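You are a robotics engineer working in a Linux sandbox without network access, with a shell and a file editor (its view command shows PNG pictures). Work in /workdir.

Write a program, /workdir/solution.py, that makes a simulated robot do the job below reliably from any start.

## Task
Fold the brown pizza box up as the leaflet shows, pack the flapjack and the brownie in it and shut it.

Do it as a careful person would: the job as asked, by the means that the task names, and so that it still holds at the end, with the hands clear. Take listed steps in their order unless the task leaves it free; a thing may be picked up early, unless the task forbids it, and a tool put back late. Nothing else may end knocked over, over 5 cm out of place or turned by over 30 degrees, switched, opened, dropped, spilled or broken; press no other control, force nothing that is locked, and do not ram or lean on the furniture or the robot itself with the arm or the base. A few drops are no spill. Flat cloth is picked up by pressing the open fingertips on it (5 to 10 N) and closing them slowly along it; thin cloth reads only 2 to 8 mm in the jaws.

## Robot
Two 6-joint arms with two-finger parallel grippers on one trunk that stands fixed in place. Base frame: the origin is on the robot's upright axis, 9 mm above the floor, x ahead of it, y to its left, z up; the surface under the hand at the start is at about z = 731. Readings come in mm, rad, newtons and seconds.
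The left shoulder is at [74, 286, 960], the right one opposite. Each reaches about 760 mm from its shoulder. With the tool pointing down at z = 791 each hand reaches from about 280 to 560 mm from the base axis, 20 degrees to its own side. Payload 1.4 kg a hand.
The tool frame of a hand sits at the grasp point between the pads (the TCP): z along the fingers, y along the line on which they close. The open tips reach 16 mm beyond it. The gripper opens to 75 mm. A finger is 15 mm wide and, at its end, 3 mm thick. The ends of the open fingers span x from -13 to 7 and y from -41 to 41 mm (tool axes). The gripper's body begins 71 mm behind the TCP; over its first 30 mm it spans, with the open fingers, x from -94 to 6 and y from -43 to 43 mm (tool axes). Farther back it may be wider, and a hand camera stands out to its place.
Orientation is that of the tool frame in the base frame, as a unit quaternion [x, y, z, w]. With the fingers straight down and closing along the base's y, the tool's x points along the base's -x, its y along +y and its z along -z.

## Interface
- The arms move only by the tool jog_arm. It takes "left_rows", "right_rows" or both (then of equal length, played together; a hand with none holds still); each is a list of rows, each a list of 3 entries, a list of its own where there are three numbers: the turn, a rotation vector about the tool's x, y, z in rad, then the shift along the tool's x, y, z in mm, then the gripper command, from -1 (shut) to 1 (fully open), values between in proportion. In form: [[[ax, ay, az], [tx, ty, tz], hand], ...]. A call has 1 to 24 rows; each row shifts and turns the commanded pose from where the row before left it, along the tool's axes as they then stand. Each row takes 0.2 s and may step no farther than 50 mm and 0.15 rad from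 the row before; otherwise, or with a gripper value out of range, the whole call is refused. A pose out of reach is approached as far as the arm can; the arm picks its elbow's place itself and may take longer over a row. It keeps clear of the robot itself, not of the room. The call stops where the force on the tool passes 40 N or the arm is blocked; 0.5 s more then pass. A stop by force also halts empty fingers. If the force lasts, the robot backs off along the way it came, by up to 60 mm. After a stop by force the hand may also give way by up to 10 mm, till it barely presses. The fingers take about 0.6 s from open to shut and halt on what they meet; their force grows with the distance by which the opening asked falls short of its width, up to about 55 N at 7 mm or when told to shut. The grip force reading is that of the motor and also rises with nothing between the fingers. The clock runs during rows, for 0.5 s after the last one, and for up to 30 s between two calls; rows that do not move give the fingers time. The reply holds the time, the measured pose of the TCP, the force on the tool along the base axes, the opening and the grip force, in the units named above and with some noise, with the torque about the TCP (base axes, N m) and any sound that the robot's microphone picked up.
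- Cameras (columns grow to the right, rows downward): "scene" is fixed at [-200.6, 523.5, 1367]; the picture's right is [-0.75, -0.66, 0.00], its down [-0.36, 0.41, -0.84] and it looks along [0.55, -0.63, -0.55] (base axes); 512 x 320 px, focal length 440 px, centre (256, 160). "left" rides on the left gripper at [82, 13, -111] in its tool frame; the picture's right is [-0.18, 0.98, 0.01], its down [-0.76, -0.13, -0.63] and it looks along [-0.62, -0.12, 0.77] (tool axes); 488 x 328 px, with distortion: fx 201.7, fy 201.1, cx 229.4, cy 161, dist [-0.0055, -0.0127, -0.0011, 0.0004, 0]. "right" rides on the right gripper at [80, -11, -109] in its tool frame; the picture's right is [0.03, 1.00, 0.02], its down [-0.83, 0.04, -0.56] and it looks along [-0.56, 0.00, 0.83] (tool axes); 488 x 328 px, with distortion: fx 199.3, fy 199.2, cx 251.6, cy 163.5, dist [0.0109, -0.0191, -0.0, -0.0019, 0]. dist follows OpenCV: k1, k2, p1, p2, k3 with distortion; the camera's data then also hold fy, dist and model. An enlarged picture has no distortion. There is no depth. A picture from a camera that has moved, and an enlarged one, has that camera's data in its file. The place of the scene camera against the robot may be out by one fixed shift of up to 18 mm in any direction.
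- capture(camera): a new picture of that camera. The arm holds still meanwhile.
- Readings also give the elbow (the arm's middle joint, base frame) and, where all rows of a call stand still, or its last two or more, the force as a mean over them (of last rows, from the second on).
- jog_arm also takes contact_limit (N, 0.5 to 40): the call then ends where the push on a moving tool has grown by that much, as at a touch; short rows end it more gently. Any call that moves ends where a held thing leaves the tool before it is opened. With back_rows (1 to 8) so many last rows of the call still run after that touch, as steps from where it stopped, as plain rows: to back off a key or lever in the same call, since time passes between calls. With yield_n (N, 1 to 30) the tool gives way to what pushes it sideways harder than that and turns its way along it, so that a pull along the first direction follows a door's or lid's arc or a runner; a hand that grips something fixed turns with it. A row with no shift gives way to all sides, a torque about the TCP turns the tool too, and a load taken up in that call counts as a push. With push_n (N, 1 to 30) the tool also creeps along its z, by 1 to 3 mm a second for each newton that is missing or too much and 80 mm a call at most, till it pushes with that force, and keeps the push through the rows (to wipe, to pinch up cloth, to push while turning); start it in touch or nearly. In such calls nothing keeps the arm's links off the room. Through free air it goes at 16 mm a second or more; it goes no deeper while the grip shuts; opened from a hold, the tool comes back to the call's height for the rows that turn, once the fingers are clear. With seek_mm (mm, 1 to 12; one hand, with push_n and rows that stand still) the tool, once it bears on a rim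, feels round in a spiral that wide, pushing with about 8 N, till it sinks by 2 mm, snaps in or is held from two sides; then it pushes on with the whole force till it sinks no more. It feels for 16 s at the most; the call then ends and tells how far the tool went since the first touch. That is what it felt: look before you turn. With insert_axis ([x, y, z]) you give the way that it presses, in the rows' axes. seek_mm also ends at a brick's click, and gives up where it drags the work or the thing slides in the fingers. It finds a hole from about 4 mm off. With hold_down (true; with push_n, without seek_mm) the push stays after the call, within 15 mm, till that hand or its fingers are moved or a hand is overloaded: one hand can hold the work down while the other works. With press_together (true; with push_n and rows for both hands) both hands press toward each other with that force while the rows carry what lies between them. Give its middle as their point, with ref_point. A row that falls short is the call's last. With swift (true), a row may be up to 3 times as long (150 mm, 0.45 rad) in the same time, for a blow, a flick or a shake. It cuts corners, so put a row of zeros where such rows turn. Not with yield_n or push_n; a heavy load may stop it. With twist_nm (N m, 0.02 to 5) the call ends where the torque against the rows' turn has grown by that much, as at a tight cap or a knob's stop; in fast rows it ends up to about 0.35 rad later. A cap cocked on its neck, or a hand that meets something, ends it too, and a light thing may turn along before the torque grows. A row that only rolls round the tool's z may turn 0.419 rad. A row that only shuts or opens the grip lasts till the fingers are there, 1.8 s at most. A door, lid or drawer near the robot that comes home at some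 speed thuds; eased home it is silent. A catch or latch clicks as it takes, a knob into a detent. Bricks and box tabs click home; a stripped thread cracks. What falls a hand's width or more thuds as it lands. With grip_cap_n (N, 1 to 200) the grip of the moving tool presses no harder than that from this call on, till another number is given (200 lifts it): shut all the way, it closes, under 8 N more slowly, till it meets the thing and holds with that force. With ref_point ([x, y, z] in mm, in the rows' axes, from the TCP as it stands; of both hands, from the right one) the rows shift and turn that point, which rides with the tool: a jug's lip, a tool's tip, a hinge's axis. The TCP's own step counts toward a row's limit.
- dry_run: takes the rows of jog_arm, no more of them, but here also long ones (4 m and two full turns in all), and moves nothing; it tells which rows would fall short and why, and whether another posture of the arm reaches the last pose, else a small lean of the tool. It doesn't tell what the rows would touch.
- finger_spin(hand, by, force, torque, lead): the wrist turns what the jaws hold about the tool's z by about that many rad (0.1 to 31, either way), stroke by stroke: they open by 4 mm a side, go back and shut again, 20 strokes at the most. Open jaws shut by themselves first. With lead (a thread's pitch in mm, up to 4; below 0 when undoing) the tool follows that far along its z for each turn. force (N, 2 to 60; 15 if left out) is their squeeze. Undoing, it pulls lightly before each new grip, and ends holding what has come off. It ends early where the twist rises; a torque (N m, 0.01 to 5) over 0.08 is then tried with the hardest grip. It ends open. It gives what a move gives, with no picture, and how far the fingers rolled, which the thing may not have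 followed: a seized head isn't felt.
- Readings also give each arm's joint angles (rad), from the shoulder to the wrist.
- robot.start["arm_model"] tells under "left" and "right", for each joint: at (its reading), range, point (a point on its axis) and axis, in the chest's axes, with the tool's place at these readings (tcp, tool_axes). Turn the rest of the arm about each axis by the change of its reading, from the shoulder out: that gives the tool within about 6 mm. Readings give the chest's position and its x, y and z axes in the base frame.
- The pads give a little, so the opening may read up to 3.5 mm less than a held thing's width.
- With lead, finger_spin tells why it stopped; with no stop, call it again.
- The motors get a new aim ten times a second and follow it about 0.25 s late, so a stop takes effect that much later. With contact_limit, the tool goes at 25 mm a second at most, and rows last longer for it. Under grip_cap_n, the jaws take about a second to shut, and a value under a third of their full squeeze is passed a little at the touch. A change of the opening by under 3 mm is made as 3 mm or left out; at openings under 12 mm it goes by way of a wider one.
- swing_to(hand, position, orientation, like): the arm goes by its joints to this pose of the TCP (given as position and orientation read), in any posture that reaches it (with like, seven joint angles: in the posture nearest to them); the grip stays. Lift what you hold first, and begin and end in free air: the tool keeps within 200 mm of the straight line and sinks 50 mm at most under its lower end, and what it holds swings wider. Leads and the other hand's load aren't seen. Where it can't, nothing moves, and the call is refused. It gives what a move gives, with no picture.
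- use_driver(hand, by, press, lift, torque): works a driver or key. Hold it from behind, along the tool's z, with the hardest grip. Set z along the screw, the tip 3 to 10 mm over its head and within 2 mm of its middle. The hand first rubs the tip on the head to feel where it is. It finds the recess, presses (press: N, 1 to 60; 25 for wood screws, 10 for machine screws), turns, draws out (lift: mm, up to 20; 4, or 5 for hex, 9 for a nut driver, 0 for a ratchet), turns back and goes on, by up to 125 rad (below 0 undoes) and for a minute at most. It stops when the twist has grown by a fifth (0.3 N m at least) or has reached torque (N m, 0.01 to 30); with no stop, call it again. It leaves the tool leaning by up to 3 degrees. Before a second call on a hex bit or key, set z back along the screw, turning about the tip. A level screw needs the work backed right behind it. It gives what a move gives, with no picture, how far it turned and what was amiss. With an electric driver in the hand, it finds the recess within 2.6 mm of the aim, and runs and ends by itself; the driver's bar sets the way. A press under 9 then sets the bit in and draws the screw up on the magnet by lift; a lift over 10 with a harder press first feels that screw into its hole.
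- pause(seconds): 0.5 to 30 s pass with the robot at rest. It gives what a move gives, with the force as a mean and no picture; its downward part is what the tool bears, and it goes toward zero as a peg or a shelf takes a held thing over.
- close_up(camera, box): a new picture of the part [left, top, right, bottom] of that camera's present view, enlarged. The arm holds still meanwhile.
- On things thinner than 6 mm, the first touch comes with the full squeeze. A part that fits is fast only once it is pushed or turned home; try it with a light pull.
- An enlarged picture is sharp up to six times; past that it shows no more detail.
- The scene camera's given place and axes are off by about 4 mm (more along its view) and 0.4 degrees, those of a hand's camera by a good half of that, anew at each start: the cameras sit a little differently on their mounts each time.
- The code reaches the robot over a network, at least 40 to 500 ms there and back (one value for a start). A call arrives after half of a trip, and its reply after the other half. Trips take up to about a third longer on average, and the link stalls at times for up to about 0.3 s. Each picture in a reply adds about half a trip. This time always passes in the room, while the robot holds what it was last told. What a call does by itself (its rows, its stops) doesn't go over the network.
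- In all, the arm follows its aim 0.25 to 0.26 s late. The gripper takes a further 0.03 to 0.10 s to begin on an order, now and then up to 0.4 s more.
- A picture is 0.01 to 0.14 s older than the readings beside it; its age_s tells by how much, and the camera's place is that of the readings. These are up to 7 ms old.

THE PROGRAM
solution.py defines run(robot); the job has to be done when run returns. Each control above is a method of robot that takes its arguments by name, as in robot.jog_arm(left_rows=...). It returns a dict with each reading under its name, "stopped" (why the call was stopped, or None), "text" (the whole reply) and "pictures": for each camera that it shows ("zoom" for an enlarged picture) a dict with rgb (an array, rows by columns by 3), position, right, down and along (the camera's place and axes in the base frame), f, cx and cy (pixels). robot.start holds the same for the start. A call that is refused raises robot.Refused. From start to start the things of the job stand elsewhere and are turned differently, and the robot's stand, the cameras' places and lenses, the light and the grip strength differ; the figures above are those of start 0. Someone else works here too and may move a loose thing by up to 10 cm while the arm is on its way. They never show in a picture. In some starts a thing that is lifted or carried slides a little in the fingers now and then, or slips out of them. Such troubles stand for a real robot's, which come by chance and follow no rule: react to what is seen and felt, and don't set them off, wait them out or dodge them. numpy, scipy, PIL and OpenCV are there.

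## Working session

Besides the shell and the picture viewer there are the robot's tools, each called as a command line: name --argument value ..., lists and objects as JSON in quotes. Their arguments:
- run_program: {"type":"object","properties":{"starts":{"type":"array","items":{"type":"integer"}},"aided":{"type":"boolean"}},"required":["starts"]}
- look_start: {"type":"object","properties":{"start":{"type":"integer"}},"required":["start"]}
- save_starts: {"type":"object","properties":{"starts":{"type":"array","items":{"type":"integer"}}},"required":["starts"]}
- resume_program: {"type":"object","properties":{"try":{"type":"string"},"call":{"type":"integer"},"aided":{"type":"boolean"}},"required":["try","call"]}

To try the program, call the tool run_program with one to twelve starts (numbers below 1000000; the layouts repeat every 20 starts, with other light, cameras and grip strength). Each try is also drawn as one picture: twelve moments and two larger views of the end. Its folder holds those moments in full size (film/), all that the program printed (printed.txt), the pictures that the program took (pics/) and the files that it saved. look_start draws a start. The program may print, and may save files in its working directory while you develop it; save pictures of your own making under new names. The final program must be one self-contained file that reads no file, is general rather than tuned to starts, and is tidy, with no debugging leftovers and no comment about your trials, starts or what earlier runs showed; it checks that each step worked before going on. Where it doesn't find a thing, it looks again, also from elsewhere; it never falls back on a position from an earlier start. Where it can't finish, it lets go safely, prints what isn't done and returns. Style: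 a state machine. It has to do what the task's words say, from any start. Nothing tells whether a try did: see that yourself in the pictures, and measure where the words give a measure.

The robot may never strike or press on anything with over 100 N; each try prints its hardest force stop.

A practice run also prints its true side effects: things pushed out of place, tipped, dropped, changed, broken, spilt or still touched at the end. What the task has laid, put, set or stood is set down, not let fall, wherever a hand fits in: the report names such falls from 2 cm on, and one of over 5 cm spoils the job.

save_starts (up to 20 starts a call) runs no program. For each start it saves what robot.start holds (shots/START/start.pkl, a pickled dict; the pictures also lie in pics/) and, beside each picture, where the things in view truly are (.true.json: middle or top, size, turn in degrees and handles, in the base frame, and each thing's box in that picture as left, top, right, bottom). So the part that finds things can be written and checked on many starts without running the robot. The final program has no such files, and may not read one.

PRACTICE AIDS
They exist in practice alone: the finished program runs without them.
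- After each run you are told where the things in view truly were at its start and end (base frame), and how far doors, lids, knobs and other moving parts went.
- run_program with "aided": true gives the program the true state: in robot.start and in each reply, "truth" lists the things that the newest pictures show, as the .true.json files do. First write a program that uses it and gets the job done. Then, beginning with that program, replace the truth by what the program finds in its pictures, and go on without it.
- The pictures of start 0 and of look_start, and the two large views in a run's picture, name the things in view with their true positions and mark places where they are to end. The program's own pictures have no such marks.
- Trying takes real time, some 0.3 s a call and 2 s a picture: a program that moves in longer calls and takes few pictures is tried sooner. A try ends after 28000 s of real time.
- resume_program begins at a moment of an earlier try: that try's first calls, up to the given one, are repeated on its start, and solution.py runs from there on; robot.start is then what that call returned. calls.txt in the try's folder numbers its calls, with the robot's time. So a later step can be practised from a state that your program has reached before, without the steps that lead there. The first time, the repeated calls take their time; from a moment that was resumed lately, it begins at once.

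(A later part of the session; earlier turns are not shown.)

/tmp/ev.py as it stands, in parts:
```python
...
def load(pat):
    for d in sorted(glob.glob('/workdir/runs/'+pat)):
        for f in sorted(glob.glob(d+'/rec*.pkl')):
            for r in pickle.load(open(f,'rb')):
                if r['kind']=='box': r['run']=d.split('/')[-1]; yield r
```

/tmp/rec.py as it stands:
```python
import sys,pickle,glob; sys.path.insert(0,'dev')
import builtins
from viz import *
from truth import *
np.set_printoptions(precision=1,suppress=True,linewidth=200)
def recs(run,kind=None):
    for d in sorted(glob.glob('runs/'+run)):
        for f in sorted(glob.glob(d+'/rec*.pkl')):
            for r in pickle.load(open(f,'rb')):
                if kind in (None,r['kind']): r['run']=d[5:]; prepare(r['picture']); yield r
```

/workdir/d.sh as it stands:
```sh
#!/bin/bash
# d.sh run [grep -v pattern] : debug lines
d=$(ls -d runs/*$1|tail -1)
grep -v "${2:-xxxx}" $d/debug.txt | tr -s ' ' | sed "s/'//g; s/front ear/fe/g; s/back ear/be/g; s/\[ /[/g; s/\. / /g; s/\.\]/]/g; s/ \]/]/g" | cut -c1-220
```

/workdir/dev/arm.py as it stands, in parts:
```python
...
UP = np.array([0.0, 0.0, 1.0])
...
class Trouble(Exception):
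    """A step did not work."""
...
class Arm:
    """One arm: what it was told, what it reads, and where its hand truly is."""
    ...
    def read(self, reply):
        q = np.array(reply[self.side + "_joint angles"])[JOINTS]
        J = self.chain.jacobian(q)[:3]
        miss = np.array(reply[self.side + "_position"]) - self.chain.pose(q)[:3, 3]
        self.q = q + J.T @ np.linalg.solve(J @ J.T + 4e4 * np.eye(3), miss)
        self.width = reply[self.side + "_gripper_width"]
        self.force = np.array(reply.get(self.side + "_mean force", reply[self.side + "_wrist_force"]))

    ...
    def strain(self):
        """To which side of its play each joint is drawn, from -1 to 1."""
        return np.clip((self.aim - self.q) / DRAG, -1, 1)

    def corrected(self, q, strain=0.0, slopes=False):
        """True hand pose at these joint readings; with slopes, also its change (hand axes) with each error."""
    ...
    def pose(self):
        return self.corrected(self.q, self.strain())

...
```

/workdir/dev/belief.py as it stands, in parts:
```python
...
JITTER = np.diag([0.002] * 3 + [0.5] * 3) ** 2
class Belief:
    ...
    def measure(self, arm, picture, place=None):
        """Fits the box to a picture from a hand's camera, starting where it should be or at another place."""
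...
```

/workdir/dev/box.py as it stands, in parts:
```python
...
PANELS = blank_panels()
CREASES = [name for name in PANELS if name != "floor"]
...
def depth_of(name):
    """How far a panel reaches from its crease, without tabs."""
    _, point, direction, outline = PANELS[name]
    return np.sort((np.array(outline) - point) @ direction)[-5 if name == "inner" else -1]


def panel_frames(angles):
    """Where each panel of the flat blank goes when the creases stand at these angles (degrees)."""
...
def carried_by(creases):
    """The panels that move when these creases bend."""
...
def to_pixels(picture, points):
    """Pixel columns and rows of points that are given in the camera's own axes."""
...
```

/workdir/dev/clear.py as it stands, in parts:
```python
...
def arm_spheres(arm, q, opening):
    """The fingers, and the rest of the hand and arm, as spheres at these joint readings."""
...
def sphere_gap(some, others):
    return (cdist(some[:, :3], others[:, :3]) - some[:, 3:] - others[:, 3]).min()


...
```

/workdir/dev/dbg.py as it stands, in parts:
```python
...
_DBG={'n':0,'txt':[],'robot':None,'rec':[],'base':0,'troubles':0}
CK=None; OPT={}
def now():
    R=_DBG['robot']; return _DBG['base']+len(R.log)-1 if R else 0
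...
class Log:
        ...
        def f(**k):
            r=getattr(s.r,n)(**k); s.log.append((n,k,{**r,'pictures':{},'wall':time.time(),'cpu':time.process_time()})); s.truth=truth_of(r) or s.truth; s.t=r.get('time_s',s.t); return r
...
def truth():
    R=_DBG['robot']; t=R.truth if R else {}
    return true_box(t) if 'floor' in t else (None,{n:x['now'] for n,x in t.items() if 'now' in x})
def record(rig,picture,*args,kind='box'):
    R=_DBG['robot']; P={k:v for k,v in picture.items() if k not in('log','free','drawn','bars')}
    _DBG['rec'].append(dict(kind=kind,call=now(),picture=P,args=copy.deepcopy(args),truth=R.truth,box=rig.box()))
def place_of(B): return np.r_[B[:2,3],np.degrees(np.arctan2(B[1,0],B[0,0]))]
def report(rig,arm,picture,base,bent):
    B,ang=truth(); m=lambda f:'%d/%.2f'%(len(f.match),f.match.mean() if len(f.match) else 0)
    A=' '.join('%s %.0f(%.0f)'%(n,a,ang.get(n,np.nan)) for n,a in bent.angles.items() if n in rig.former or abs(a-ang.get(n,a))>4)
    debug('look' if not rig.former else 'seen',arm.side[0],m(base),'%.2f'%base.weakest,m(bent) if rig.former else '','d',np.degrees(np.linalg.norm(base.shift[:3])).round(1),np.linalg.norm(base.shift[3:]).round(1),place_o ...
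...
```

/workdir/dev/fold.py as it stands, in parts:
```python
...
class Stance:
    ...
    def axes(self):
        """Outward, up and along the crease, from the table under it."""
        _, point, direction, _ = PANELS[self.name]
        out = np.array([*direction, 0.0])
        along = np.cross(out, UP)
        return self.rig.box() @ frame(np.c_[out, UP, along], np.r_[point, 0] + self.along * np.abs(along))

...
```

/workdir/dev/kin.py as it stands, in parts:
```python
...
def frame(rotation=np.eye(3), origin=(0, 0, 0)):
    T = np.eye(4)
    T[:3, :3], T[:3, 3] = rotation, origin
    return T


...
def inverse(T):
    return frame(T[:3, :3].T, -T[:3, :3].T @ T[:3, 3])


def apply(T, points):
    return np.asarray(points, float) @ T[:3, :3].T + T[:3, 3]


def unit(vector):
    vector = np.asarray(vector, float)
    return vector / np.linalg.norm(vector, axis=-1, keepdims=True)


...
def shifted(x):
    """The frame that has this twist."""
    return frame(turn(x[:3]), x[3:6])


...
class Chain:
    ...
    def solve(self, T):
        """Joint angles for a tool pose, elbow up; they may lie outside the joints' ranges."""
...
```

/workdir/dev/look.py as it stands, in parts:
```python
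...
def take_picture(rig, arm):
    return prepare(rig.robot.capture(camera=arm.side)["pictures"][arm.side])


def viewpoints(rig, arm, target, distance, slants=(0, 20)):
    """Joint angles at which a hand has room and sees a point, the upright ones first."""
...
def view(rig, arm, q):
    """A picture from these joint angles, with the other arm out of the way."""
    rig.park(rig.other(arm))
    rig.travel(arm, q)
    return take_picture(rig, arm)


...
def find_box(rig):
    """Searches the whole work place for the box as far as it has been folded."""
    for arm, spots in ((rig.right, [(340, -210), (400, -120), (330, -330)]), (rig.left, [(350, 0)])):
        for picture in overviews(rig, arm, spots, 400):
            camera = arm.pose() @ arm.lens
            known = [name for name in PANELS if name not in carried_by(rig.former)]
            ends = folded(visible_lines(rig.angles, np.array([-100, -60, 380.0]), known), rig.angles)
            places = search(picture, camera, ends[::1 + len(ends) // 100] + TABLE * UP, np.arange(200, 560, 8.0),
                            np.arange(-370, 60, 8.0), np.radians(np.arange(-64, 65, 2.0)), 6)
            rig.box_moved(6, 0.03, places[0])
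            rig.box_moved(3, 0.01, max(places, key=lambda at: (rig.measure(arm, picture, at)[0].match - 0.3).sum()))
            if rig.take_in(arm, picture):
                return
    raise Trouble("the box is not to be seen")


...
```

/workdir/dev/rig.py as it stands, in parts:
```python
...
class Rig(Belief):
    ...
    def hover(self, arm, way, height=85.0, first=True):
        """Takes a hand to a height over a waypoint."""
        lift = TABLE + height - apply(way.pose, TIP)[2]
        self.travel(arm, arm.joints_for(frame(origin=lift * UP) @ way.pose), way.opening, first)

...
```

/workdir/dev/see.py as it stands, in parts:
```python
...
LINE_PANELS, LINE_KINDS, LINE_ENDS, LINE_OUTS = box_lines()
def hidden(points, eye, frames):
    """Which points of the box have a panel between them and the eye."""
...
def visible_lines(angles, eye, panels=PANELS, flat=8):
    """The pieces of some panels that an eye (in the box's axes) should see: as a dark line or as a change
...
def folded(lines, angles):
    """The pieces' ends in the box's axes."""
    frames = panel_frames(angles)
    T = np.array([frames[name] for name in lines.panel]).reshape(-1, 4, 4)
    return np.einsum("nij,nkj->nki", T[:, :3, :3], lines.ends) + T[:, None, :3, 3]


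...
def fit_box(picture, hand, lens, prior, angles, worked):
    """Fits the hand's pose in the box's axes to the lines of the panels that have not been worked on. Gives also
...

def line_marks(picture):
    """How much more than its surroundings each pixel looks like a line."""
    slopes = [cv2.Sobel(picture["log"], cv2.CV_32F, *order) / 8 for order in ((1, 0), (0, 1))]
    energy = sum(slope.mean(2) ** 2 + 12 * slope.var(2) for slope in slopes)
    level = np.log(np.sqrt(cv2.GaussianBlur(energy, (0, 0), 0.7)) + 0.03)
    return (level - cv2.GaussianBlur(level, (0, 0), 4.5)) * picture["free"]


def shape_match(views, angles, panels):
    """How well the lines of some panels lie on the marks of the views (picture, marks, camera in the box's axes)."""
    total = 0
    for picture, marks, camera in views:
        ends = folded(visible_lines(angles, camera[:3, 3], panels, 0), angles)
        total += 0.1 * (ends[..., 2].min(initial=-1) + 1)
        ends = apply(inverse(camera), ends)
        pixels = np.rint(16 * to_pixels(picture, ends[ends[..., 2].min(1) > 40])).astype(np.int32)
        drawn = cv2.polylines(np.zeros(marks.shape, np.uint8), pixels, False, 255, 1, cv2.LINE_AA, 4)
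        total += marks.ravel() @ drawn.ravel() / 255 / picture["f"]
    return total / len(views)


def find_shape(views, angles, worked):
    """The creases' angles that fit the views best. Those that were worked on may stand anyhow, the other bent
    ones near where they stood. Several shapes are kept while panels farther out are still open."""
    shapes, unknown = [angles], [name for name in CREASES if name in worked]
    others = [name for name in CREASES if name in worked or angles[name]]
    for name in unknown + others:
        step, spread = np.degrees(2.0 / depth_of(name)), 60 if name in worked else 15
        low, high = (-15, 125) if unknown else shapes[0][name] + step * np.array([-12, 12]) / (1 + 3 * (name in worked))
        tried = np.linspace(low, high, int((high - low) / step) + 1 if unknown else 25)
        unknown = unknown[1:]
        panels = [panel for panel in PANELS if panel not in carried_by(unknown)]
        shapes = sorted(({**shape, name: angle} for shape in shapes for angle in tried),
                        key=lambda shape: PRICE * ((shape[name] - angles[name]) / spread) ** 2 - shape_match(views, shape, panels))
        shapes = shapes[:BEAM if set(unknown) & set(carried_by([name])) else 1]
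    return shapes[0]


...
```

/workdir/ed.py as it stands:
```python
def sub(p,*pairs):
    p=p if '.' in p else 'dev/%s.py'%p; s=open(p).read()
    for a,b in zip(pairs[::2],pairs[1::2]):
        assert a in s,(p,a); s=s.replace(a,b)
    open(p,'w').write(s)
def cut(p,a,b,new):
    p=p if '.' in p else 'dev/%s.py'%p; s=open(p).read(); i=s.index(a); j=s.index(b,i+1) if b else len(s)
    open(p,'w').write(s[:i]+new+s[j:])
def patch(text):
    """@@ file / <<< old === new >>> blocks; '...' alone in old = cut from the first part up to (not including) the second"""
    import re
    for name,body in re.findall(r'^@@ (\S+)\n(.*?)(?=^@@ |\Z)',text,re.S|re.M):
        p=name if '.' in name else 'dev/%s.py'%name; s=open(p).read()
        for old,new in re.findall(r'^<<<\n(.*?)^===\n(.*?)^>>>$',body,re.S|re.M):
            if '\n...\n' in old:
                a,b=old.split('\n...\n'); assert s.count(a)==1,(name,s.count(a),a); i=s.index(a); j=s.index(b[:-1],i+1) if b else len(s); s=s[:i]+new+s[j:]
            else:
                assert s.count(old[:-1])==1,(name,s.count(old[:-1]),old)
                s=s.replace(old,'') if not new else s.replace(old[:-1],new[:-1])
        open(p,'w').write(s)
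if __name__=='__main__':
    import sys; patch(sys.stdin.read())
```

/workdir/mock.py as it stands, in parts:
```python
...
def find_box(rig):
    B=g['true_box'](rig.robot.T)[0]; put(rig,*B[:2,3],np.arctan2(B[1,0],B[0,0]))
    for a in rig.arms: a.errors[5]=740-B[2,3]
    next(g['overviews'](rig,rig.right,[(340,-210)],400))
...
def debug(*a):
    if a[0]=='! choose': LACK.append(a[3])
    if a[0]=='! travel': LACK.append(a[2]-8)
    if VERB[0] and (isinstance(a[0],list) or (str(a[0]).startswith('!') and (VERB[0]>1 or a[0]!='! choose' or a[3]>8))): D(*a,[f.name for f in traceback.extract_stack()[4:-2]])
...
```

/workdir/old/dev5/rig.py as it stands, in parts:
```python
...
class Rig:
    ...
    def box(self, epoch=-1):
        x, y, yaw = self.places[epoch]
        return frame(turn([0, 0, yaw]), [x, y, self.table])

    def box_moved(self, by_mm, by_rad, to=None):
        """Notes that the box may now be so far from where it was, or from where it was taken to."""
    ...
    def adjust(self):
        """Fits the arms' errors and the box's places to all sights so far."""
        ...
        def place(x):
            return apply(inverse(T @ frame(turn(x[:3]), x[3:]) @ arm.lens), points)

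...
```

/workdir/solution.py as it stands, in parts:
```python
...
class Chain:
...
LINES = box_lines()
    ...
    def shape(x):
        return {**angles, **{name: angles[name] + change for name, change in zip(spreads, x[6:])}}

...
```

View /workdir/my/t.png

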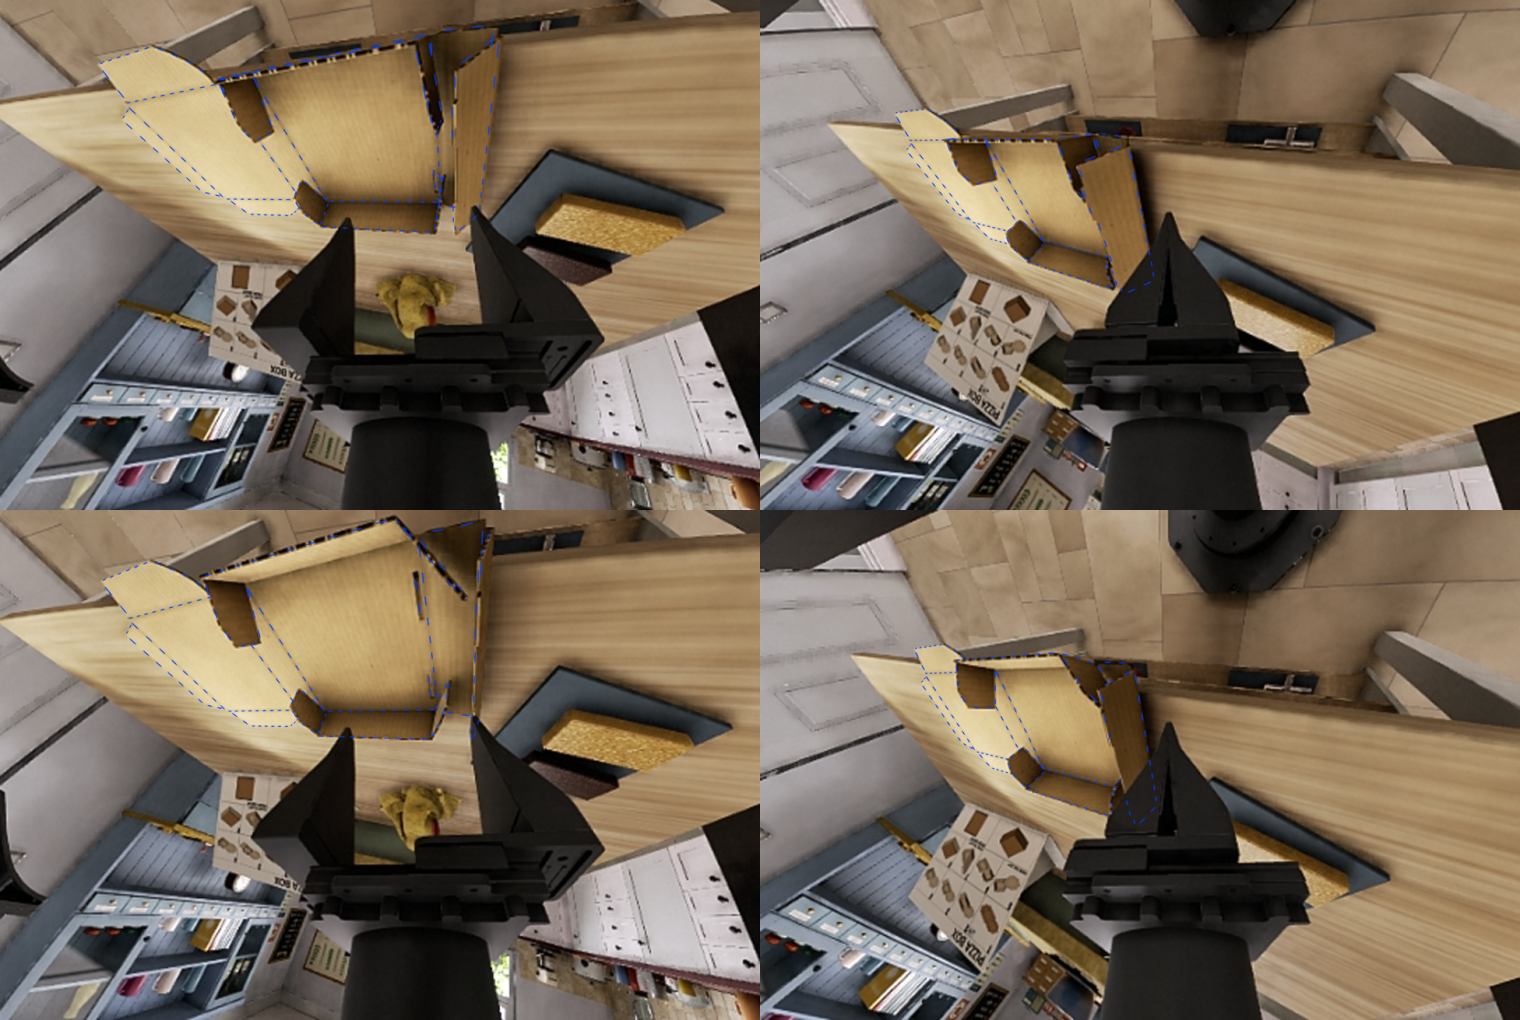

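```bash
cd /workdir && export OMP_NUM_THREADS=1; python3 /tmp/sh.py 0 BEAM=30 & python3 /tmp/sh.py 1 BEAM=30; wait; python3 ed.py <<'E'
@@ see
<<<
    seen = np.isin(LINE_PANELS, list(panels)) & ~(gap & (np.abs(middles[:, 0]) > 89)) & ~hidden(points, eye, frames)
===
    seen = (np.isin(LINE_PANELS, list(panels)) & ~(gap & (np.abs(middles[:, 0]) > 89))
            & ~hidden(points, eye, {name: frames[name] for name in (frames if flat else panels)}))
>>>
E
python3 /tmp/sh.py 0 BEAM=20 & python3 /tmp/sh.py 1 BEAM=20; wait
```

```text
46 71.92910838127136
back ear n29 m0.1 sd1.9; back ear* n6 m0.4 sd0.8; front* n9 m-0.7 sd2.8; front ear n26 m0.8 sd1.7; front ear* n2 m1.9 sd0.6; inner* n11 m2.2 sd3.9; side n49 m-0.1 sd1.4; side* n27 m1.3 sd1.7; top n1 m-1.5 sd0.0; top* n9 m-9.5 sd17.5
57_13:327 inner* 9 e 7
46 72.94733595848083
back ear n29 m-0.6 sd1.5; back ear* n8 m-1.7 sd5.2; front* n9 m-1.9 sd5.0; front ear n31 m1.3 sd2.6; front ear* n1 m0.5 sd0.0; inner* n12 m8.2 sd25.3; side n54 m0.1 sd1.4; side* n25 m1.5 sd1.6; top n1 m4.6 sd0.0; top* n9 m1.8 sd35.0
57_12:244 back ear-* 75 e -15; 57_12:362 inner* 9 e 8; 57_13:385 front ear- 82 e 11; 57_13:452 front* 14 e 8; 57_13:452 inner* 57 e -10; 57_13:584 front* 13 e -12; 57_13:584 inner* 57 e 90
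46 53.8818883895874
back ear n29 m0.1 sd1.9; back ear* n6 m0.4 sd0.8; front* n9 m-1.4 sd2.3; front ear n26 m0.8 sd1.7; front ear* n2 m1.9 sd0.6; inner* n11 m2.5 sd3.4; side n49 m-0.1 sd1.4; side* n27 m1.3 sd1.7; top n1 m-1.5 sd0.0; top* n9 m-3.6 sd19.5
57_13:327 inner* 9 e 7
46 56.10316491127014
back ear n29 m-0.6 sd1.5; back ear* n8 m-1.7 sd5.2; front* n9 m-1.9 sd5.0; front ear n31 m1.3 sd2.6; front ear* n1 m0.5 sd0.0; inner* n12 m8.2 sd25.3; side n54 m0.1 sd1.4; side* n25 m1.5 sd1.6; top n1 m4.6 sd0.0; top* n9 m1.8 sd35.0
57_12:244 back ear-* 75 e -15; 57_12:362 inner* 9 e 8; 57_13:385 front ear- 82 e 11; 57_13:452 front* 14 e 8; 57_13:452 inner* 57 e -10; 57_13:584 front* 13 e -12; 57_13:584 inner* 57 e 90
```

```bash
cd /workdir && python3 ed.py <<'E'
@@ see
<<<
    seen = (np.isin(LINE_PANELS, list(panels)) & ~(gap & (np.abs(middles[:, 0]) > 89))
            & ~hidden(points, eye, {name: frames[name] for name in (frames if flat else panels)}))
===
    seen = np.isin(LINE_PANELS, list(panels)) & ~(gap & (np.abs(middles[:, 0]) > 89)) & ~hidden(points, eye, frames)
>>>
<<<
def find_shape(views, angles, worked):
...
def edge_maps(picture):
===
def find_shape(views, angles, worked):
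    """The creases' angles that fit the views best. Those that were worked on may stand anyhow, the other bent
    ones near where they stood. Many shapes are kept as long as panels farther out are unknown."""
    def cost(shape):
        change = [(shape[name] - angles[name]) / (50 if name in worked else 15) for name in CREASES]
        return 0.03 * np.square(change).sum() - shape_match(views, shape, set(PANELS) - set(carried_by(unknown)))

    shapes, unknown = [angles], [name for name in CREASES if name in worked]
    for name in unknown + [name for name in CREASES if name in worked or angles[name]]:
        step = np.degrees(2 / min(depth_of(name), 80))
        tried = np.arange(-25, 125, step) if unknown else shapes[0][name] + np.arange(-24, 25, 1.2)
        unknown = unknown[1:]
        shapes = sorted(({**shape, name: angle} for shape in shapes for angle in tried), key=cost)
        shapes = shapes[:30 if set(unknown) & set(carried_by([name])) else 1]
    return shapes[0]


>>>
<<<
    """How well the lines of some panels lie on the marks of the views (picture, marks, camera in the box's axes)."""
...
def find_shape(views, angles, worked):
===
    """How well the lines of some panels lie above the table and on the marks of the views
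    (picture, marks, camera in the box's axes)."""
    total = 0
    for picture, marks, camera in views:
        ends = folded(visible_lines(angles, camera[:3, 3], panels, 0), angles)
        sunk, ends = -1 - ends[..., 2].min(initial=-1), apply(inverse(camera), ends)
        pixels = np.rint(16 * to_pixels(picture, ends[ends[..., 2].min(1) > 40])).astype(np.int32)
        drawn = cv2.polylines(np.zeros(marks.shape, np.uint8), pixels, False, 255, 1, cv2.LINE_AA, 4)
        total += marks.ravel() @ drawn.ravel() / 255 / picture["f"] - 0.1 * sunk
    return total / len(views)


>>>
@@ belief
<<<
        self.angles, self.former, self.rigid = dict.fromkeys(CREASES, 0.0), {}, ()
===
        self.angles, self.worked = dict.fromkeys(CREASES, 0.0), []
>>>
<<<
        self.former = {**{name: self.angles[name] for name in angles}, **self.former}
===
        self.worked = [name for name in CREASES if name in angles or name in self.worked]
>>>
<<<
        record(self, picture, T, arm.lens, prior, self.angles, self.former, self.rigid)  #DEV
...
===
        record(self, picture, T, arm.lens, prior, self.angles, self.worked)  #DEV
        return fit_box(picture, T, arm.lens, prior, self.angles, self.worked), T, prior

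    def take_in(self, arm, picture):
        """Learns from a picture. If it shows the box, gives the camera's pose in the box's axes."""
        fit, T, prior = self.measure(arm, picture)
        report(self, arm, picture, fit)  #DEV
        if len(fit.match) < 16 or fit.match.mean() < 0.38 or fit.weakest < 0.28:
            return None
        if fit.shift @ np.linalg.solve(prior, fit.shift) > 8:
            self.box_moved(8, 0.04)
        gained = np.linalg.inv(fit.covariance) - 0.9 * np.linalg.inv(prior)
        shift = np.linalg.solve(gained, np.linalg.solve(fit.covariance, fit.shift))
        self.sights.append((arm, arm.q, arm.strain(), len(self.places) - 1, T @ shifted(shift),
                            np.linalg.inv(np.linalg.inv(gained) + JITTER)))
        self.adjust()
        return T @ shifted(fit.shift) @ arm.lens
>>>
@@ rig
<<<
        outline = np.array([apply(frames[name], [*end, 0]) for name, _, end, _, _ in LINES])
===
        outline = np.array([apply(frames[name], [*ends[0], 0]) for name, ends in zip(LINE_PANELS, LINE_ENDS)])
>>>
@@ look
<<<
            known = [name for name in PANELS if name not in carried_by(rig.former)]
===
            known = set(PANELS) - set(carried_by(rig.worked))
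>>>
<<<
            if rig.take_in(arm, picture):
...
def approach(rig, arm, way):
===
            if rig.take_in(arm, picture) is not None:
                return
    raise Trouble("the box is not to be seen")


def clarity(rig, eye):
    """How well the angles of the creases that were worked on would show to an eye."""
    lines = visible_lines(rig.angles, eye, carried_by(rig.worked))
    rays = unit(folded(lines, rig.angles) - eye)
    sideways = unit(np.cross(rays[:, 0], rays[:, 1]))
    moved = [unit(folded(lines, {**rig.angles, name: rig.angles[name] + 1}) - eye) for name in rig.worked]
    slopes = np.einsum("nj,cnkj->cn", sideways, moved)
    return np.linalg.slogdet(np.eye(len(slopes)) + 1e6 * slopes @ slopes.T)[1] / len(slopes)


def close_views(rig, arm):
    """Views of the creases that were worked on, from places that lie well apart across them."""
    frames, names = panel_frames(rig.angles), rig.worked or ["floor"]
    target = 0.8 * np.mean([apply(frames[name], [*np.mean(PANELS[name][3], 0), 0]) for name in names], 0)
    axis = frames[names[0]][:3, :3] @ np.cross([*PANELS[names[0]][2], 0], UP) if rig.worked else UP
    places = [(q, apply(inverse(rig.box()) @ arm.corrected(q), arm.lens[:3, 3]))
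              for q in viewpoints(rig, arm, apply(rig.box(), target), 250)]
    places.sort(key=lambda place: 0.3 * np.abs(place[0] - arm.q).max() - (clarity(rig, place[1]) if rig.worked else 0))
    tried = []
    for apart, (q, eye) in product((100, 60, 20), places):
        if len(tried) < 4 and all(np.linalg.norm(np.cross(eye - other, axis)) > apart for other in tried):
            tried.append(eye)
            picture = view(rig, arm, q)
            camera = rig.take_in(arm, picture)
            if camera is not None:
                yield picture, line_marks(picture), camera


def inspect(rig, arm):
    """Measures where the box now is, and the angles of its creases."""
    rig.box_moved(5, 0.035)
    views = list(islice(close_views(rig, arm), 2))
    if len(views) < 2:
        find_box(rig)
        views = list(islice(close_views(rig, arm), 2))
    if not views:
        raise Trouble("the box's shape is not to be made out")
    rig.angles = find_shape(views, rig.angles, rig.worked)
    shape_report(rig, views)  #DEV
    rig.worked = []


>>>
<<<
    rig.hover(arm, way)
    if not rig.take_in(arm, take_picture(rig, arm)):
===
    rig.hover(arm, way)
    if rig.take_in(arm, take_picture(rig, arm)) is None:
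>>>
<<<
        if not rig.take_in(arm, take_picture(rig, arm)):
===
        if rig.take_in(arm, take_picture(rig, arm)) is None:
>>>
<<<
from rig import *  #DEV
===
from rig import *  #DEV
from itertools import islice
>>>
@@ dbg
<<<
def report(rig,arm,picture,base,bent):
...
def bar_error(rig,top):
===
def report(rig,arm,picture,f):
    B,ang=truth(); _DBG.setdefault('ang',{}).update(ang)
    debug('look',arm.side[0],'%d/%.2f'%(len(f.match),f.match.mean() if len(f.match) else 0),'%.2f'%f.weakest,'d',np.degrees(np.linalg.norm(f.shift[:3])).round(1),np.linalg.norm(f.shift[3:]).round(1),place_of(rig.box()).round(),'' if B is None else (place_of(B)-place_of(rig.box())).round())
def shape_report(rig,views):
    ang=_DBG['ang']; _DBG['rec'].append(dict(kind='shape',call=now(),views=[({k:v for k,v in p.items() if k not in('log','free','drawn')},c) for p,_,c in views],ang=dict(ang),found=dict(rig.angles),worked=rig.worked))
    debug('seen',place_of(rig.box()).round(),' '.join('%s %.0f(%.0f)'%(n,a,ang.get(n,np.nan)) for n,a in rig.angles.items() if n in rig.worked or abs(a-ang.get(n,a))>5 or abs(a-_DBG.get('was',{}).get(n,a))>5)); _DBG['was']=dict(rig.angles)
>>>
<<<
    ang=truth()[1]; names=list(rig.former)
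===
    ang=truth()[1]; names=list(rig.worked)
>>>
<<<
    if CK: job.turns=0
===
    if CK: job.turns=0; job.rig.worked=list(getattr(job.rig,'worked',[]))
>>>
<<<
def slow(rig,arm,stance,ways):
...
===
>>>
@@ mock.py
<<<
def take_in(rig,*a): rig.former={}; return True
===
def take_in(rig,*a): return True
g['line_marks']=g['shape_report']=lambda *a:0; g['find_shape']=lambda v,a,w:a
>>>
E
./d.sh 057_start3 "look" | sed -n 1,200p | grep -n "TROUBLE" | head -3; ./d.sh 057_start3 "look" | grep -B14 -m1 TROUBLE; ./d.sh 057_start7 "look" | grep -B14 -m1 TROUBLE; cat /tmp/calls.py
```

```text
29:[121] ! TROUBLE a move was cut short: out of reach [sides, <genexpr>, stands, work, bend_over, follow, go, play, send]
37:[128] ! TROUBLE the left hand has no free way [recover, inspect, view, park, travel]
[92] pry side+ 14 1.5 65.6
[96] seen r 102/0.57 0.46 35/0.82 d 1.4 13.1 [302 -195 -12] [-17 5 2] side+ 22(18)
[96] == sides 4 t=249
[96] ! choose ((side+, -55, 0, 1, 12), ((-45, 60), 90, 15, -1)) 0.5
[111] follow 0 [4.2 3 0] [-2.5 -4.3 -1.2] [0 0] 28
[112] follow 1 [3.6 2.6 -0.2] [0.9 -3.4 -1.4] [0 0] 39
[113] follow 2 [3.7 2.3 -0.4] [2 -3.8 -4.3] [-0.1 -0] 51
[114] follow 3 [3.9 1.6 -1] [2 -2.2 -3.3] [-0 -0.2] 70
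[115] follow 4 [4.1 0.9 -1.5] [4.8 -2.2 -3] [-0 -0.1] 78
[116] follow 5 [4.4 0 -2] [11 -6.8 -0.9] [-0 -0.1] 80
[117] follow 5 [5.3 0 -2] [10.1 -6.6 -0.6] [-0 -0.1] 82
[118] follow 5 [6.1 0 -2] [8.3 -6 -0.5] [-0 -0.1] 84
[119] follow 5 [6.7 0 -2] [2.9 -4.1 -0.1] [-0 -0.1] 96
[120] follow 6 [7 0 -2] [-4.8 -1.5 -0] [-0 -0.1] 133
[121] ! TROUBLE a move was cut short: out of reach [sides, <genexpr>, stands, work, bend_over, follow, go, play, send]
[52] == sides 1 t=151
[52] ! choose (side+, -25, 10, -1, 0) 2.0
[60] pry side+ 12 2.5 66.6
[64] seen r 96/0.59 0.50 31/0.74 d 0.5 5.0 [360 -202 -26] [-12 6 0] side+ 18(17)
[64] == sides 2 t=185
[64] ! choose ((side+, -55, 10, -1, 12), ((-45, 60), 40, 0, -1)) 0.7
[76] follow 0 [4.2 3 0] [-2.6 -5.5 -3.4] [0 0] 26
[77] follow 1 [3.6 2.5 -0.4] [1.1 -4.8 -3] [-0.2 0.1] 35
[78] follow 2 [3.8 1.9 -0.7] [2.6 -4.2 -3] [-0.2 0.1] 47
[79] follow 3 [4 1.3 -1.1] [3 -3.2 -2.5] [-0.3 0] 61
[80] follow 4 [4.3 0.5 -1.4] [1.8 -2 -2.5] [-0.3 0.1] 78
[81] follow 5 [4.5 0 -1.7] [5 -2.6 -2.1] [-0.3 0.1] 86
[82] follow 6 [4.9 0 -1.9] [5.6 -2.8 -1.1] [-0.3 0.1] 100
[83] follow 6 [5.4 0 -2] [2.2 -1.8 -1.1] [-0.3 0.2] 106
[84] ! TROUBLE a move was cut short: out of reach [sides, <genexpr>, stands, work, bend_over, follow, go, play, send]
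import sys,pickle,glob,numpy as np
sys.path.insert(0,'/workdir/dev')
from truth import *
from scipy.spatial.transform import Rotation
np.set_printoptions(precision=1,suppress=True,linewidth=200)
def show(run,a,b,side='right',base=0):
    L=pickle.load(open(sorted(glob.glob('/workdir/runs/*'+run))[-1]+'/log.pkl','rb'))
    for i in range(a,b+1):
        n,k,r=L[i-base]
        if n not in('jog_arm','pause'): continue
        t=truth_of(r); B,ang=true_box(t) if t and 'floor' in t else (None,{})
        R=Rotation.from_quat(r[side+'_orientation']).as_matrix()
        p=np.array(r[side+'_position'])+R@[0,0,16]
        print(i,len(k.get(side+'_rows',[])),'tip',p,'lean',np.degrees(R[:2,2]),'F',np.array(r.get(side+'_mean force',r[side+'_wrist_force'])),'w',r[side+'_gripper_width'],'g',r[side+'_gripper_force'],'box',None if B is None else np.r_[B[:2,3],np.degrees(np.arctan2(B[1,0],B[0,0]))],{n:round(x) for n,x in ang.items() if abs(x)>1})
if __name__=='__main__': show(sys.argv[1],int(sys.argv[2]),int(sys.argv[3]),*(sys.argv[4:5]),base=int(sys.argv[5]) if len(sys.argv)>5 else 0)
```

```bash
cd /workdir && python3 - <<'E'
import pickle,numpy as np
for run,c in (('057_start3',121),('057_start7',84)):
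    L=pickle.load(open(f'runs/{run}/log.pkl','rb'))
    n,k,r=L[c]; print(r['text'][:420].replace('\n',' | ')); print(np.round(np.array([x[1] for x in k['right_rows']]),1).tolist(), r['right_joint angles'],r['right_position'],r['left_position']); print(L[c-1][2]['right_joint angles'])
print(L[0][2]['arm_model']['right']['range'])
E
```

```text
time_s: 301.3 | left_position: [255.0, -114.4, 769.7] | left_orientation: [0.758, 0.643, -0.096, 0.055] | left_wrist_force: [-3.0, 4.8, 22.3] | left_torque: [-0.23, -0.39, -0.08] | left_gripper_width: 49.9 | left_gripper_force: 0.1 | left_joint angles: [1.127, 0.908, 0.0, 1.346, 0.731, 1.412, -0.595] | left_elbow: [157.9, 94.0, 1122.0] | right_position: [317.1, -252.5, 793.8] | right_orientation: [0.769, 0.631, -0.059, -0.089] | right_wri
[[0.0, 3.3, 2.3], [0.1, 3.3, 2.3], [0.1, 3.2, 2.4], [0.0, 0.0, 0.0]] [-0.021, 0.38, 0.0, 2.211, 0.756, 1.513, 1.742] [317.1, -252.5, 793.8] [255.0, -114.4, 769.7]
[-0.021, 0.38, 0.0, 2.21, 0.757, 1.513, 1.742]
time_s: 225.2 | left_position: [331.0, -121.3, 759.3] | left_orientation: [0.994, 0.11, -0.002, -0.014] | left_wrist_force: [-2.9, 5.5, 19.8] | left_torque: [-0.55, -0.03, -0.04] | left_gripper_width: 49.8 | left_gripper_force: 0.0 | left_joint angles: [1.087, 1.1, 0.0, 1.037, 1.033, 1.578, -1.834] | left_elbow: [178.9, 74.0, 1079.9] | right_position: [372.0, -267.5, 794.6] | right_orientation: [-0.497, 0.856, 0.146, -0.004] | right_wrist
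[[0.6, 0.2, 4.1], [0.5, 0.1, 4.0], [0.0, 0.0, 0.0]] [0.08, 0.585, 0.0, 1.848, 0.845, 1.311, -0.99] [372.0, -267.5, 794.6] [331.0, -121.3, 759.3]
[0.079, 0.585, 0.0, 1.845, 0.845, 1.311, -0.991]
[[-2.58309, 3.01942], [-1.53589, 2.05949], [0.0, 0.0], [0.03491, 3.05433], [-1.53589, 1.53589], [0.03491, 3.10669], [-2.05949, 2.05949]]
```

```bash
cd /workdir && python3 - <<'E'
import pickle,numpy as np,glob,re
seen=0
for f in sorted(glob.glob('runs/05[0-7]*/log.pkl')):
    L=pickle.load(open(f,'rb'))
    for i,(n,k,r) in enumerate(L):
        if 'out of reach' in r.get('text',''):
            print(f[5:-8],i,[l for l in r['text'].split('\n') if 'reach' in l][0][:260], [s for s in k if 'rows' in s])
E
```

```text
050_start1 16 right hand out of reach, approached as far as the arm can: row 17 (row 17: the arm would meet the robot's body; short by 3.0 mm and 0.07 rad) ['right_rows']
050_start1 18 right hand out of reach, approached as far as the arm can: row 2 (row 2: the arm would meet the robot's body; short by 11.0 mm and 0.017 rad) ['right_rows']
050_start1 20 right hand out of reach, approached as far as the arm can: row 2 (row 2: the arm would meet the robot's body; short by 12.0 mm and 0.017 rad) ['right_rows']
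050_start1 22 right hand out of reach, approached as far as the arm can: row 2 (row 2: the arm would meet the robot's body; short by 11.0 mm and 0.017 rad) ['right_rows']
051_start12 168 right hand out of reach, approached as far as the arm can: row 16 (row 16: the arm would meet the robot's body; short by 2.0 mm and 0.052 rad) ['right_rows']
051_start12 172 right hand out of reach, approached as far as the arm can: row 2 (row 2: the arm would meet the robot's body; short by 3.0 mm and 0.07 rad) ['right_rows']
051_start12 176 right hand out of reach, approached as far as the arm can: row 2 (row 2: the arm would meet the robot's body; short by 4.0 mm and 0.07 rad) ['right_rows']
051_start12 180 right hand out of reach, approached as far as the arm can: row 2 (row 2: the arm would meet the robot's body; short by 4.0 mm and 0.07 rad) ['right_rows']
051_start12 184 right hand out of reach, approached as far as the arm can: row 2 (row 2: the arm would meet the robot's body; short by 4.0 mm and 0.07 rad) ['right_rows']
053_start0 42 right hand out of reach, approached as far as the arm can: row 7 (row 7: the arm would meet the robot's body; short by 4.0 mm and 0.017 rad) ['right_rows']
057_start3 121 right hand out of reach, approached as far as the arm can: row 2 (row 2: the arm would meet the other arm; short by 4.0 mm and 0.017 rad) ['right_rows']
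057_start3 122 left hand out of reach, approached as far as the arm can: row 3 (row 3: the arm would meet the other arm; short by 17.0 mm and 0.0 rad) ['left_rows']
057_start3 123 left hand out of reach, approached as far as the arm can: row 3 (row 3: the arm would meet the other arm; short by 23.0 mm and 0.035 rad) ['left_rows']
057_start3 124 left hand out of reach, approached as far as the arm can: row 2 (row 2: the arm would meet the other arm; short by 23.0 mm and 0.035 rad) ['left_rows']
057_start7 84 right hand out of reach, approached as far as the arm can: row 1 (row 1: the arm would meet the other arm; short by 3.0 mm and 0.0 rad) ['right_rows']
057_start7 85 left hand out of reach, approached as far as the arm can: row 3 (row 3: the arm would meet the other arm; short by 29.0 mm and 0.035 rad) ['left_rows']
```

```bash
cd /workdir && cat > /tmp/gaps.py <<'E'
import sys,pickle,glob; sys.path.insert(0,'dev')
from rig import *
np.set_printoptions(precision=1,suppress=True,linewidth=200)
out=[]
for f in sorted(glob.glob('runs/05[17]*/log.pkl')):
    L=pickle.load(open(f,'rb')); st=pickle.load(open('shots/%s/start.pkl'%f.split('start')[1][:-8],'rb'))
    A=[Arm(s,st) for s in('left','right')]; T=[a.chain.pose(a.aim) for a in A]
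    for i,(n,k,r) in enumerate(L[1:],1):
        if 'left_position' not in r: continue
        for a in A: a.read(r)
        for j,a in enumerate(A):
            for row in k.get(a.side+'_rows',[]): T[j]=T[j]@shifted(np.r_[row[0],row[1]])
            if n=='swing_to' and k['hand']==a.side: T[j]=frame(Rotation.from_quat(k['orientation']).as_matrix(),k['position'])
        if n=='jog_arm':
            S=[arm_spheres(a,a.chain.solve(t),a.width) for a,t in zip(A,T)]; Q=[arm_spheres(a,a.q,a.width) for a in A]
            j=int('right_rows' in k); D=cdist(S[0][:,:3],S[1][:,:3])-S[0][:,3:]-S[1][:,3]; w=np.unravel_index(D.argmin(),D.shape)
            out.append((round(D.min()),round(sphere_gap(S[j],Q[1-j])),round(sphere_gap(*Q)),'FAIL' if 'other arm' in r['text'] else '',f[5:-8],i,S[0][w[0],3].round(),S[1][w[1],3].round()))
        if r.get('stopped') or 'out of reach' in r['text']: T=[a.chain.pose(a.q) for a in A]
for o in sorted(out)[:22]+[o for o in out if o[3]]: print(*o)
E
python3 /tmp/gaps.py
```

```text
-15 -15 23 FAIL 057_start3 124 5.0 17.0
2 2 17 FAIL 057_start3 121 38.0 17.0
3 28 40  057_start9 114 38.0 4.0
5 13 17  051_start0 244 38.0 4.0
5 28 40  057_start9 113 38.0 4.0
6 -5 17  057_start3 120 38.0 17.0
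6 12 19  051_start0 243 38.0 4.0
6 22 41  057_start9 111 38.0 4.0
7 10 19  051_start0 242 38.0 4.0
7 29 40  057_start9 112 38.0 4.0
8 18 44  057_start9 110 38.0 4.0
9 9 19  051_start0 241 38.0 4.0
13 8 20  051_start0 240 38.0 4.0
13 9 32 FAIL 057_start7 84 38.0 4.0
14 26 41  057_start12 190 42.0 17.0
14 30 41  057_start12 189 42.0 17.0
16 -5 25  057_start3 119 38.0 17.0
16 22 53  057_start9 109 38.0 4.0
16 23 30  057_start7 122 38.0 14.0
16 25 30  057_start7 121 38.0 14.0
17 9 33  057_start7 83 38.0 3.0
17 14 16  057_start0 113 38.0 7.0
2 2 17 FAIL 057_start3 121 38.0 17.0
42 42 20 FAIL 057_start3 122 5.0 17.0
32 32 23 FAIL 057_start3 123 12.0 17.0
-15 -15 23 FAIL 057_start3 124 5.0 17.0
13 9 32 FAIL 057_start7 84 38.0 4.0
25 25 33 FAIL 057_start7 85 38.0 42.0
```

```bash
cd /workdir && python3 - <<'E'
import pickle,numpy as np,glob,re
D=pickle.load(open('runs/017_start9/dry.pkl','rb')); print(type(D),len(D))
seen=set()
for d in D:
    t=[x for x in d if isinstance(x,(str,dict))]; s=re.sub(r'[\d.]+','N',str(t))
    if s not in seen: seen.add(s); print(str(t)[:420])
    if len(seen)>5: break
E
cat feas.py
```

```text
<class 'list'> 70
['left', "left hand would fall short: row 9, 10, 11, 12, 13, 14, 15, 16, 17, 18, 19, 20, 21, 22, 23 (row 9: the arm would meet the robot's body; short by 4.0 mm and 0.0 rad; no clear posture reaches the last pose from here)"]
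['left', "left hand would fall short: row 8, 9, 10, 11, 12, 13, 14, 15, 16, 17, 18, 19, 20, 21, 22, 23 (row 8: the arm would meet the robot's body; short by 5.0 mm and 0.0 rad; no clear posture reaches the last pose from here)"]
['left', "left hand would fall short: row 21, 22, 23 (row 21: the arm would meet the robot's body; short by 11.0 mm and 0.0 rad; no clear posture reaches the last pose from here; it does with the tool turned by [0.087, 0.244, 0.017] rad about the base axes)"]
['left', "left hand would fall short: row 18, 19, 20, 21, 22, 23 (row 18: the arm would meet the robot's body; short by 8.0 mm and 0.0 rad; no clear posture reaches the last pose from here; it does with the tool turned by [-0.349, 0.384, 0.087] rad about the base axes)"]
['left', "left hand would fall short: row 7, 8, 9, 10, 11, 12, 13, 14, 15, 16, 17, 18, 19, 20, 21, 22, 23 (row 7: the arm would meet the robot's body; short by 6.0 mm and 0.0 rad; no clear posture reaches the last pose from here)"]
['left', "left hand would fall short: row 15, 16, 17, 18, 19, 20, 21, 22, 23 (row 15: the arm would meet the robot's body; short by 3.0 mm and 0.0 rad; no clear posture reaches the last pose from here)"]
"""feasibility maps: feas.py step..."""
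from mock import *
import itertools
VERB[0]=0
S={'side+':80,'side-':80}; EARS={e+' ear'+k:78 for e in('front','back') for k in '+-'}; LK={**S,**EARS,**g['LOCKED']}; W={**LK,'wing+':94,'wing-':94}; ALL={**W,'flap':60}
def bend(n,to):
    def f(r): g['pry_up'](r,n,12,2.5); r.former={}; g['bend_over'](r,n,*g['GRIPS'][n],to,0)
    return f
ear=lambda n:lambda r:g['tuck_ear'](r,n,r.left if 'front' in n else r.right,150)
def front(r): g['pry_up'](r,'inner',12,2.5); g['lift_front'](r); g['raise_front'](r)
def back(r): g['lift_lid'](r); g['raise_back'](r)
STEPS={'side+':({},bend('side+',147)),'side-':({'side+':80},bend('side-',147)),'be+':(S,ear('back ear+')),'be-':(S,ear('back ear-')),
 'fe+':({**S,'back ear+':78,'back ear-':78},ear('front ear+')),'fe-':({**S,**EARS,'front ear-':0},ear('front ear-')),'front':({**S,**EARS},front),
 'lock':({**S,**EARS,'front':58,'top':20,'inner':22},g['roll_and_lock']),'wing+':(LK,bend('wing+',165)),'wing-':({**LK,'wing+':94},bend('wing-',165)),'flap':(W,bend('flap',132)),
 'back':(ALL,back),'shut':({**ALL,'back':33,'lid':22},g['shut_lid'])}
def test(step,x,y,yaw):
    m=Mock(9); r=g['Rig'](m); put(r,x,y,np.radians(yaw)); r.angles.update(STEPS[step][0]); LACK[:]=[0]; WORST[:]=[]
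    for a in r.arms: a.q=g['PARKED'].copy(); a.let_be()
    try: STEPS[step][1](r)
    except g['Trouble'] as e:
        if VERB[0]: print(e)
        return '  - '
    w=np.min(WORST,0); return '%3.0f%s'%(max(LACK),'h' if w[0]<8 else 't' if w[1]<32 else 'm' if w[2]<.02 else ' ')
if __name__=='__main__':
  if sys.argv[1]=='one': VERB[0]=2; print(test(sys.argv[2],*map(float,sys.argv[3:6]))); sys.exit()
  xs=(335,350,365,380,395); yaws=eval(os.environ.get('YAW','(-12,0,12)'))
  for step in sys.argv[1:]:
    ys=(-50,-80,-95,-110) if list(STEPS).index(step)>6 else (-120,-160,-200,-230)
    print(step,'x',xs,'yaw',yaws)
    for y in ys: print('%5d'%y,' |'.join(''.join(test(step,x,y,a) for x in xs) for a in yaws),flush=True)
```

```bash
cd /workdir && ./d.sh 057_start9 "look" | grep -A32 "choose ((side-" | head -36; ./d.sh 057_start13 "look" | grep -A16 -m1 "choose ((side-"
```

```text
[138] ! choose ((side-, -55, -30, 1, 5), ((0, 75), 140, 15, -1)) 2.2
[146] follow 0 [4.2 3 0] [-3.4 0.7 -5.4] [0 0] 20
[147] follow 1 [3.5 3.1 -0.9] [0.4 1.4 -4.6] [-0.1 -0.1] 31
[148] follow 2 [3.6 3.3 -1.7] [2.8 0.7 -1.9] [0 -0.1] 41
[149] follow 3 [3.8 3.5 -2] [10.3 -1.5 1.5] [0.9 -0.4] 44
[150] follow 3 [4.6 2.6 -1.7] [8.7 -0.9 1.5] [1.5 -1.1] 46
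[151] follow 3 [5.3 2.1 -1.5] [8.6 -0.8 1] [1.7 -1.4] 46
[152] follow 3 [5.9 1.6 -1.3] [8.3 -0.7 0.7] [1.7 -1.4] 46
[153] follow 3 [6.5 1.3 -1.2] [8 -0.5 0.5] [1.9 -1.2] 47
[154] follow 3 [7.2 1 -1.1] [7.6 -0.5 0.4] [1.8 -1.3] 47
[155] follow 3 [7.7 0.7 -1] [7.2 -0.4 0.2] [1.8 -1.3] 47
[156] follow 3 [8.3 0.4 -1] [7 -0.4 0.2] [1.8 -1.3] 47
[157] follow 3 [8.8 0.2 -1] [6.8 -0.4 -0] [2 -1.3] 47
[158] follow 3 [9.3 0 -1] [4.8 -0.4 0.3] [2.2 -1.2] 48
[159] follow 4 [9.7 0 -0.9] [-28.7 3.8 -2.2] [2.7 -1.1] 111
[160] follow 5 [7.6 2 -1.3] [-26.1 9.7 -1.5] [3.6 -0.8] 123
[161] follow 5 [5.3 4 -1.5] [-25.9 6.6 -0.3] [3.6 -0.8] 125
[162] follow 6 [3.1 4 -1.6] [1.4 -6.8 4.6] [3.6 -0.8] 93
[163] follow 7 [3.3 2.8 -0.8] [5.3 -15.7 5.9] [3.6 -0.8] 89
[164] follow 7 [4 0.9 0.2] [4.3 -14.5 5.2] [3.6 -0.8] 91
[165] follow 7 [4.7 0 1.1] [3.4 -13.7 4.7] [3.6 -0.7] 94
[166] follow 8 [5.2 0 1.8] [4.6 -17.7 2] [3.6 -0.7] 96
[166] bent side- 96
[174] seen r 74/0.54 0.40 31/0.72 d 3.5 11.9 [371 -168 -7] [7 2 4] side- 78(68)
[174] == sides 7 t=555
[175] == ears 1 t=555
[175] ! choose ((-135, 0), ((0, 55), 65, 15, 1)) 1.1
[187] ear be+ 48
[193] seen r 120/0.68 0.51 10/0.78 d 2.3 7.9 [381 -169 -3] [1 7 2] be+ 27(25)
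[193] == ears 2 t=603
[193] ! choose ((-135, 0), ((0, 55), 65, 15, 1)) 1.1
[202] ear be+ 167
[208] seen r 119/0.66 0.48 9/0.51 d 0.2 1.0 [384 -164 -1] [-3 3 -0] be+ 99(97)
[136] ! choose ((side-, -55, -10, -1, 12), ((0, 75), 115, 15, -1)) 1.2
[147] follow 0 [4.2 3 0] [-3.1 -1.6 2.2] [0 0] 22
[148] follow 1 [3.8 2.8 0.4] [1.3 -0.5 2] [-0 0.1] 32
[149] follow 2 [3.9 2.7 0.7] [7 -0.3 1.5] [-0 0.1] 41
[150] follow 2 [4.4 2.6 1] [6.1 -0.1 1.3] [-0 0.1] 42
[151] follow 2 [4.9 2.5 1.2] [4.3 0.1 1.9] [-0 0.1] 44
[152] follow 3 [5.2 2.6 1.6] [13.4 -2.1 1.5] [-0 0.1] 48
[153] follow 3 [6.1 1.3 1.8] [12.6 -2 2.1] [0.2 0.2] 48
[154] follow 3 [7 0 2] [5.8 -1.2 0.5] [0.2 0.2] 57
[155] follow 3 [7.4 0 2] [-10.4 -1.9 -2.3] [0.5 0.3] 77
[156] follow 4 [6.7 0 1.6] [-4.3 -1.3 -2.7] [0.5 0.4] 89
[157] follow 5 [6.4 0 1.1] [-2.1 -1 -2.4] [0.6 0.5] 100
[158] follow 6 [6.2 0 0.7] [-1.3 -0.5 -2.6] [0.7 0.3] 115
[159] follow 7 [6 0 0.3] [-1.7 -0.2 -2.1] [0.7 0.3] 131
[160] follow 8 [5.7 0 -0] [3.5 -1.2 -1.9] [0.7 0.3] 138
[160] bent side- 138
[168] seen r 143/0.61 0.54 31/0.78 d 0.9 1.2 [415 -149 -3] [12 -2 0] side- 82(83)
```

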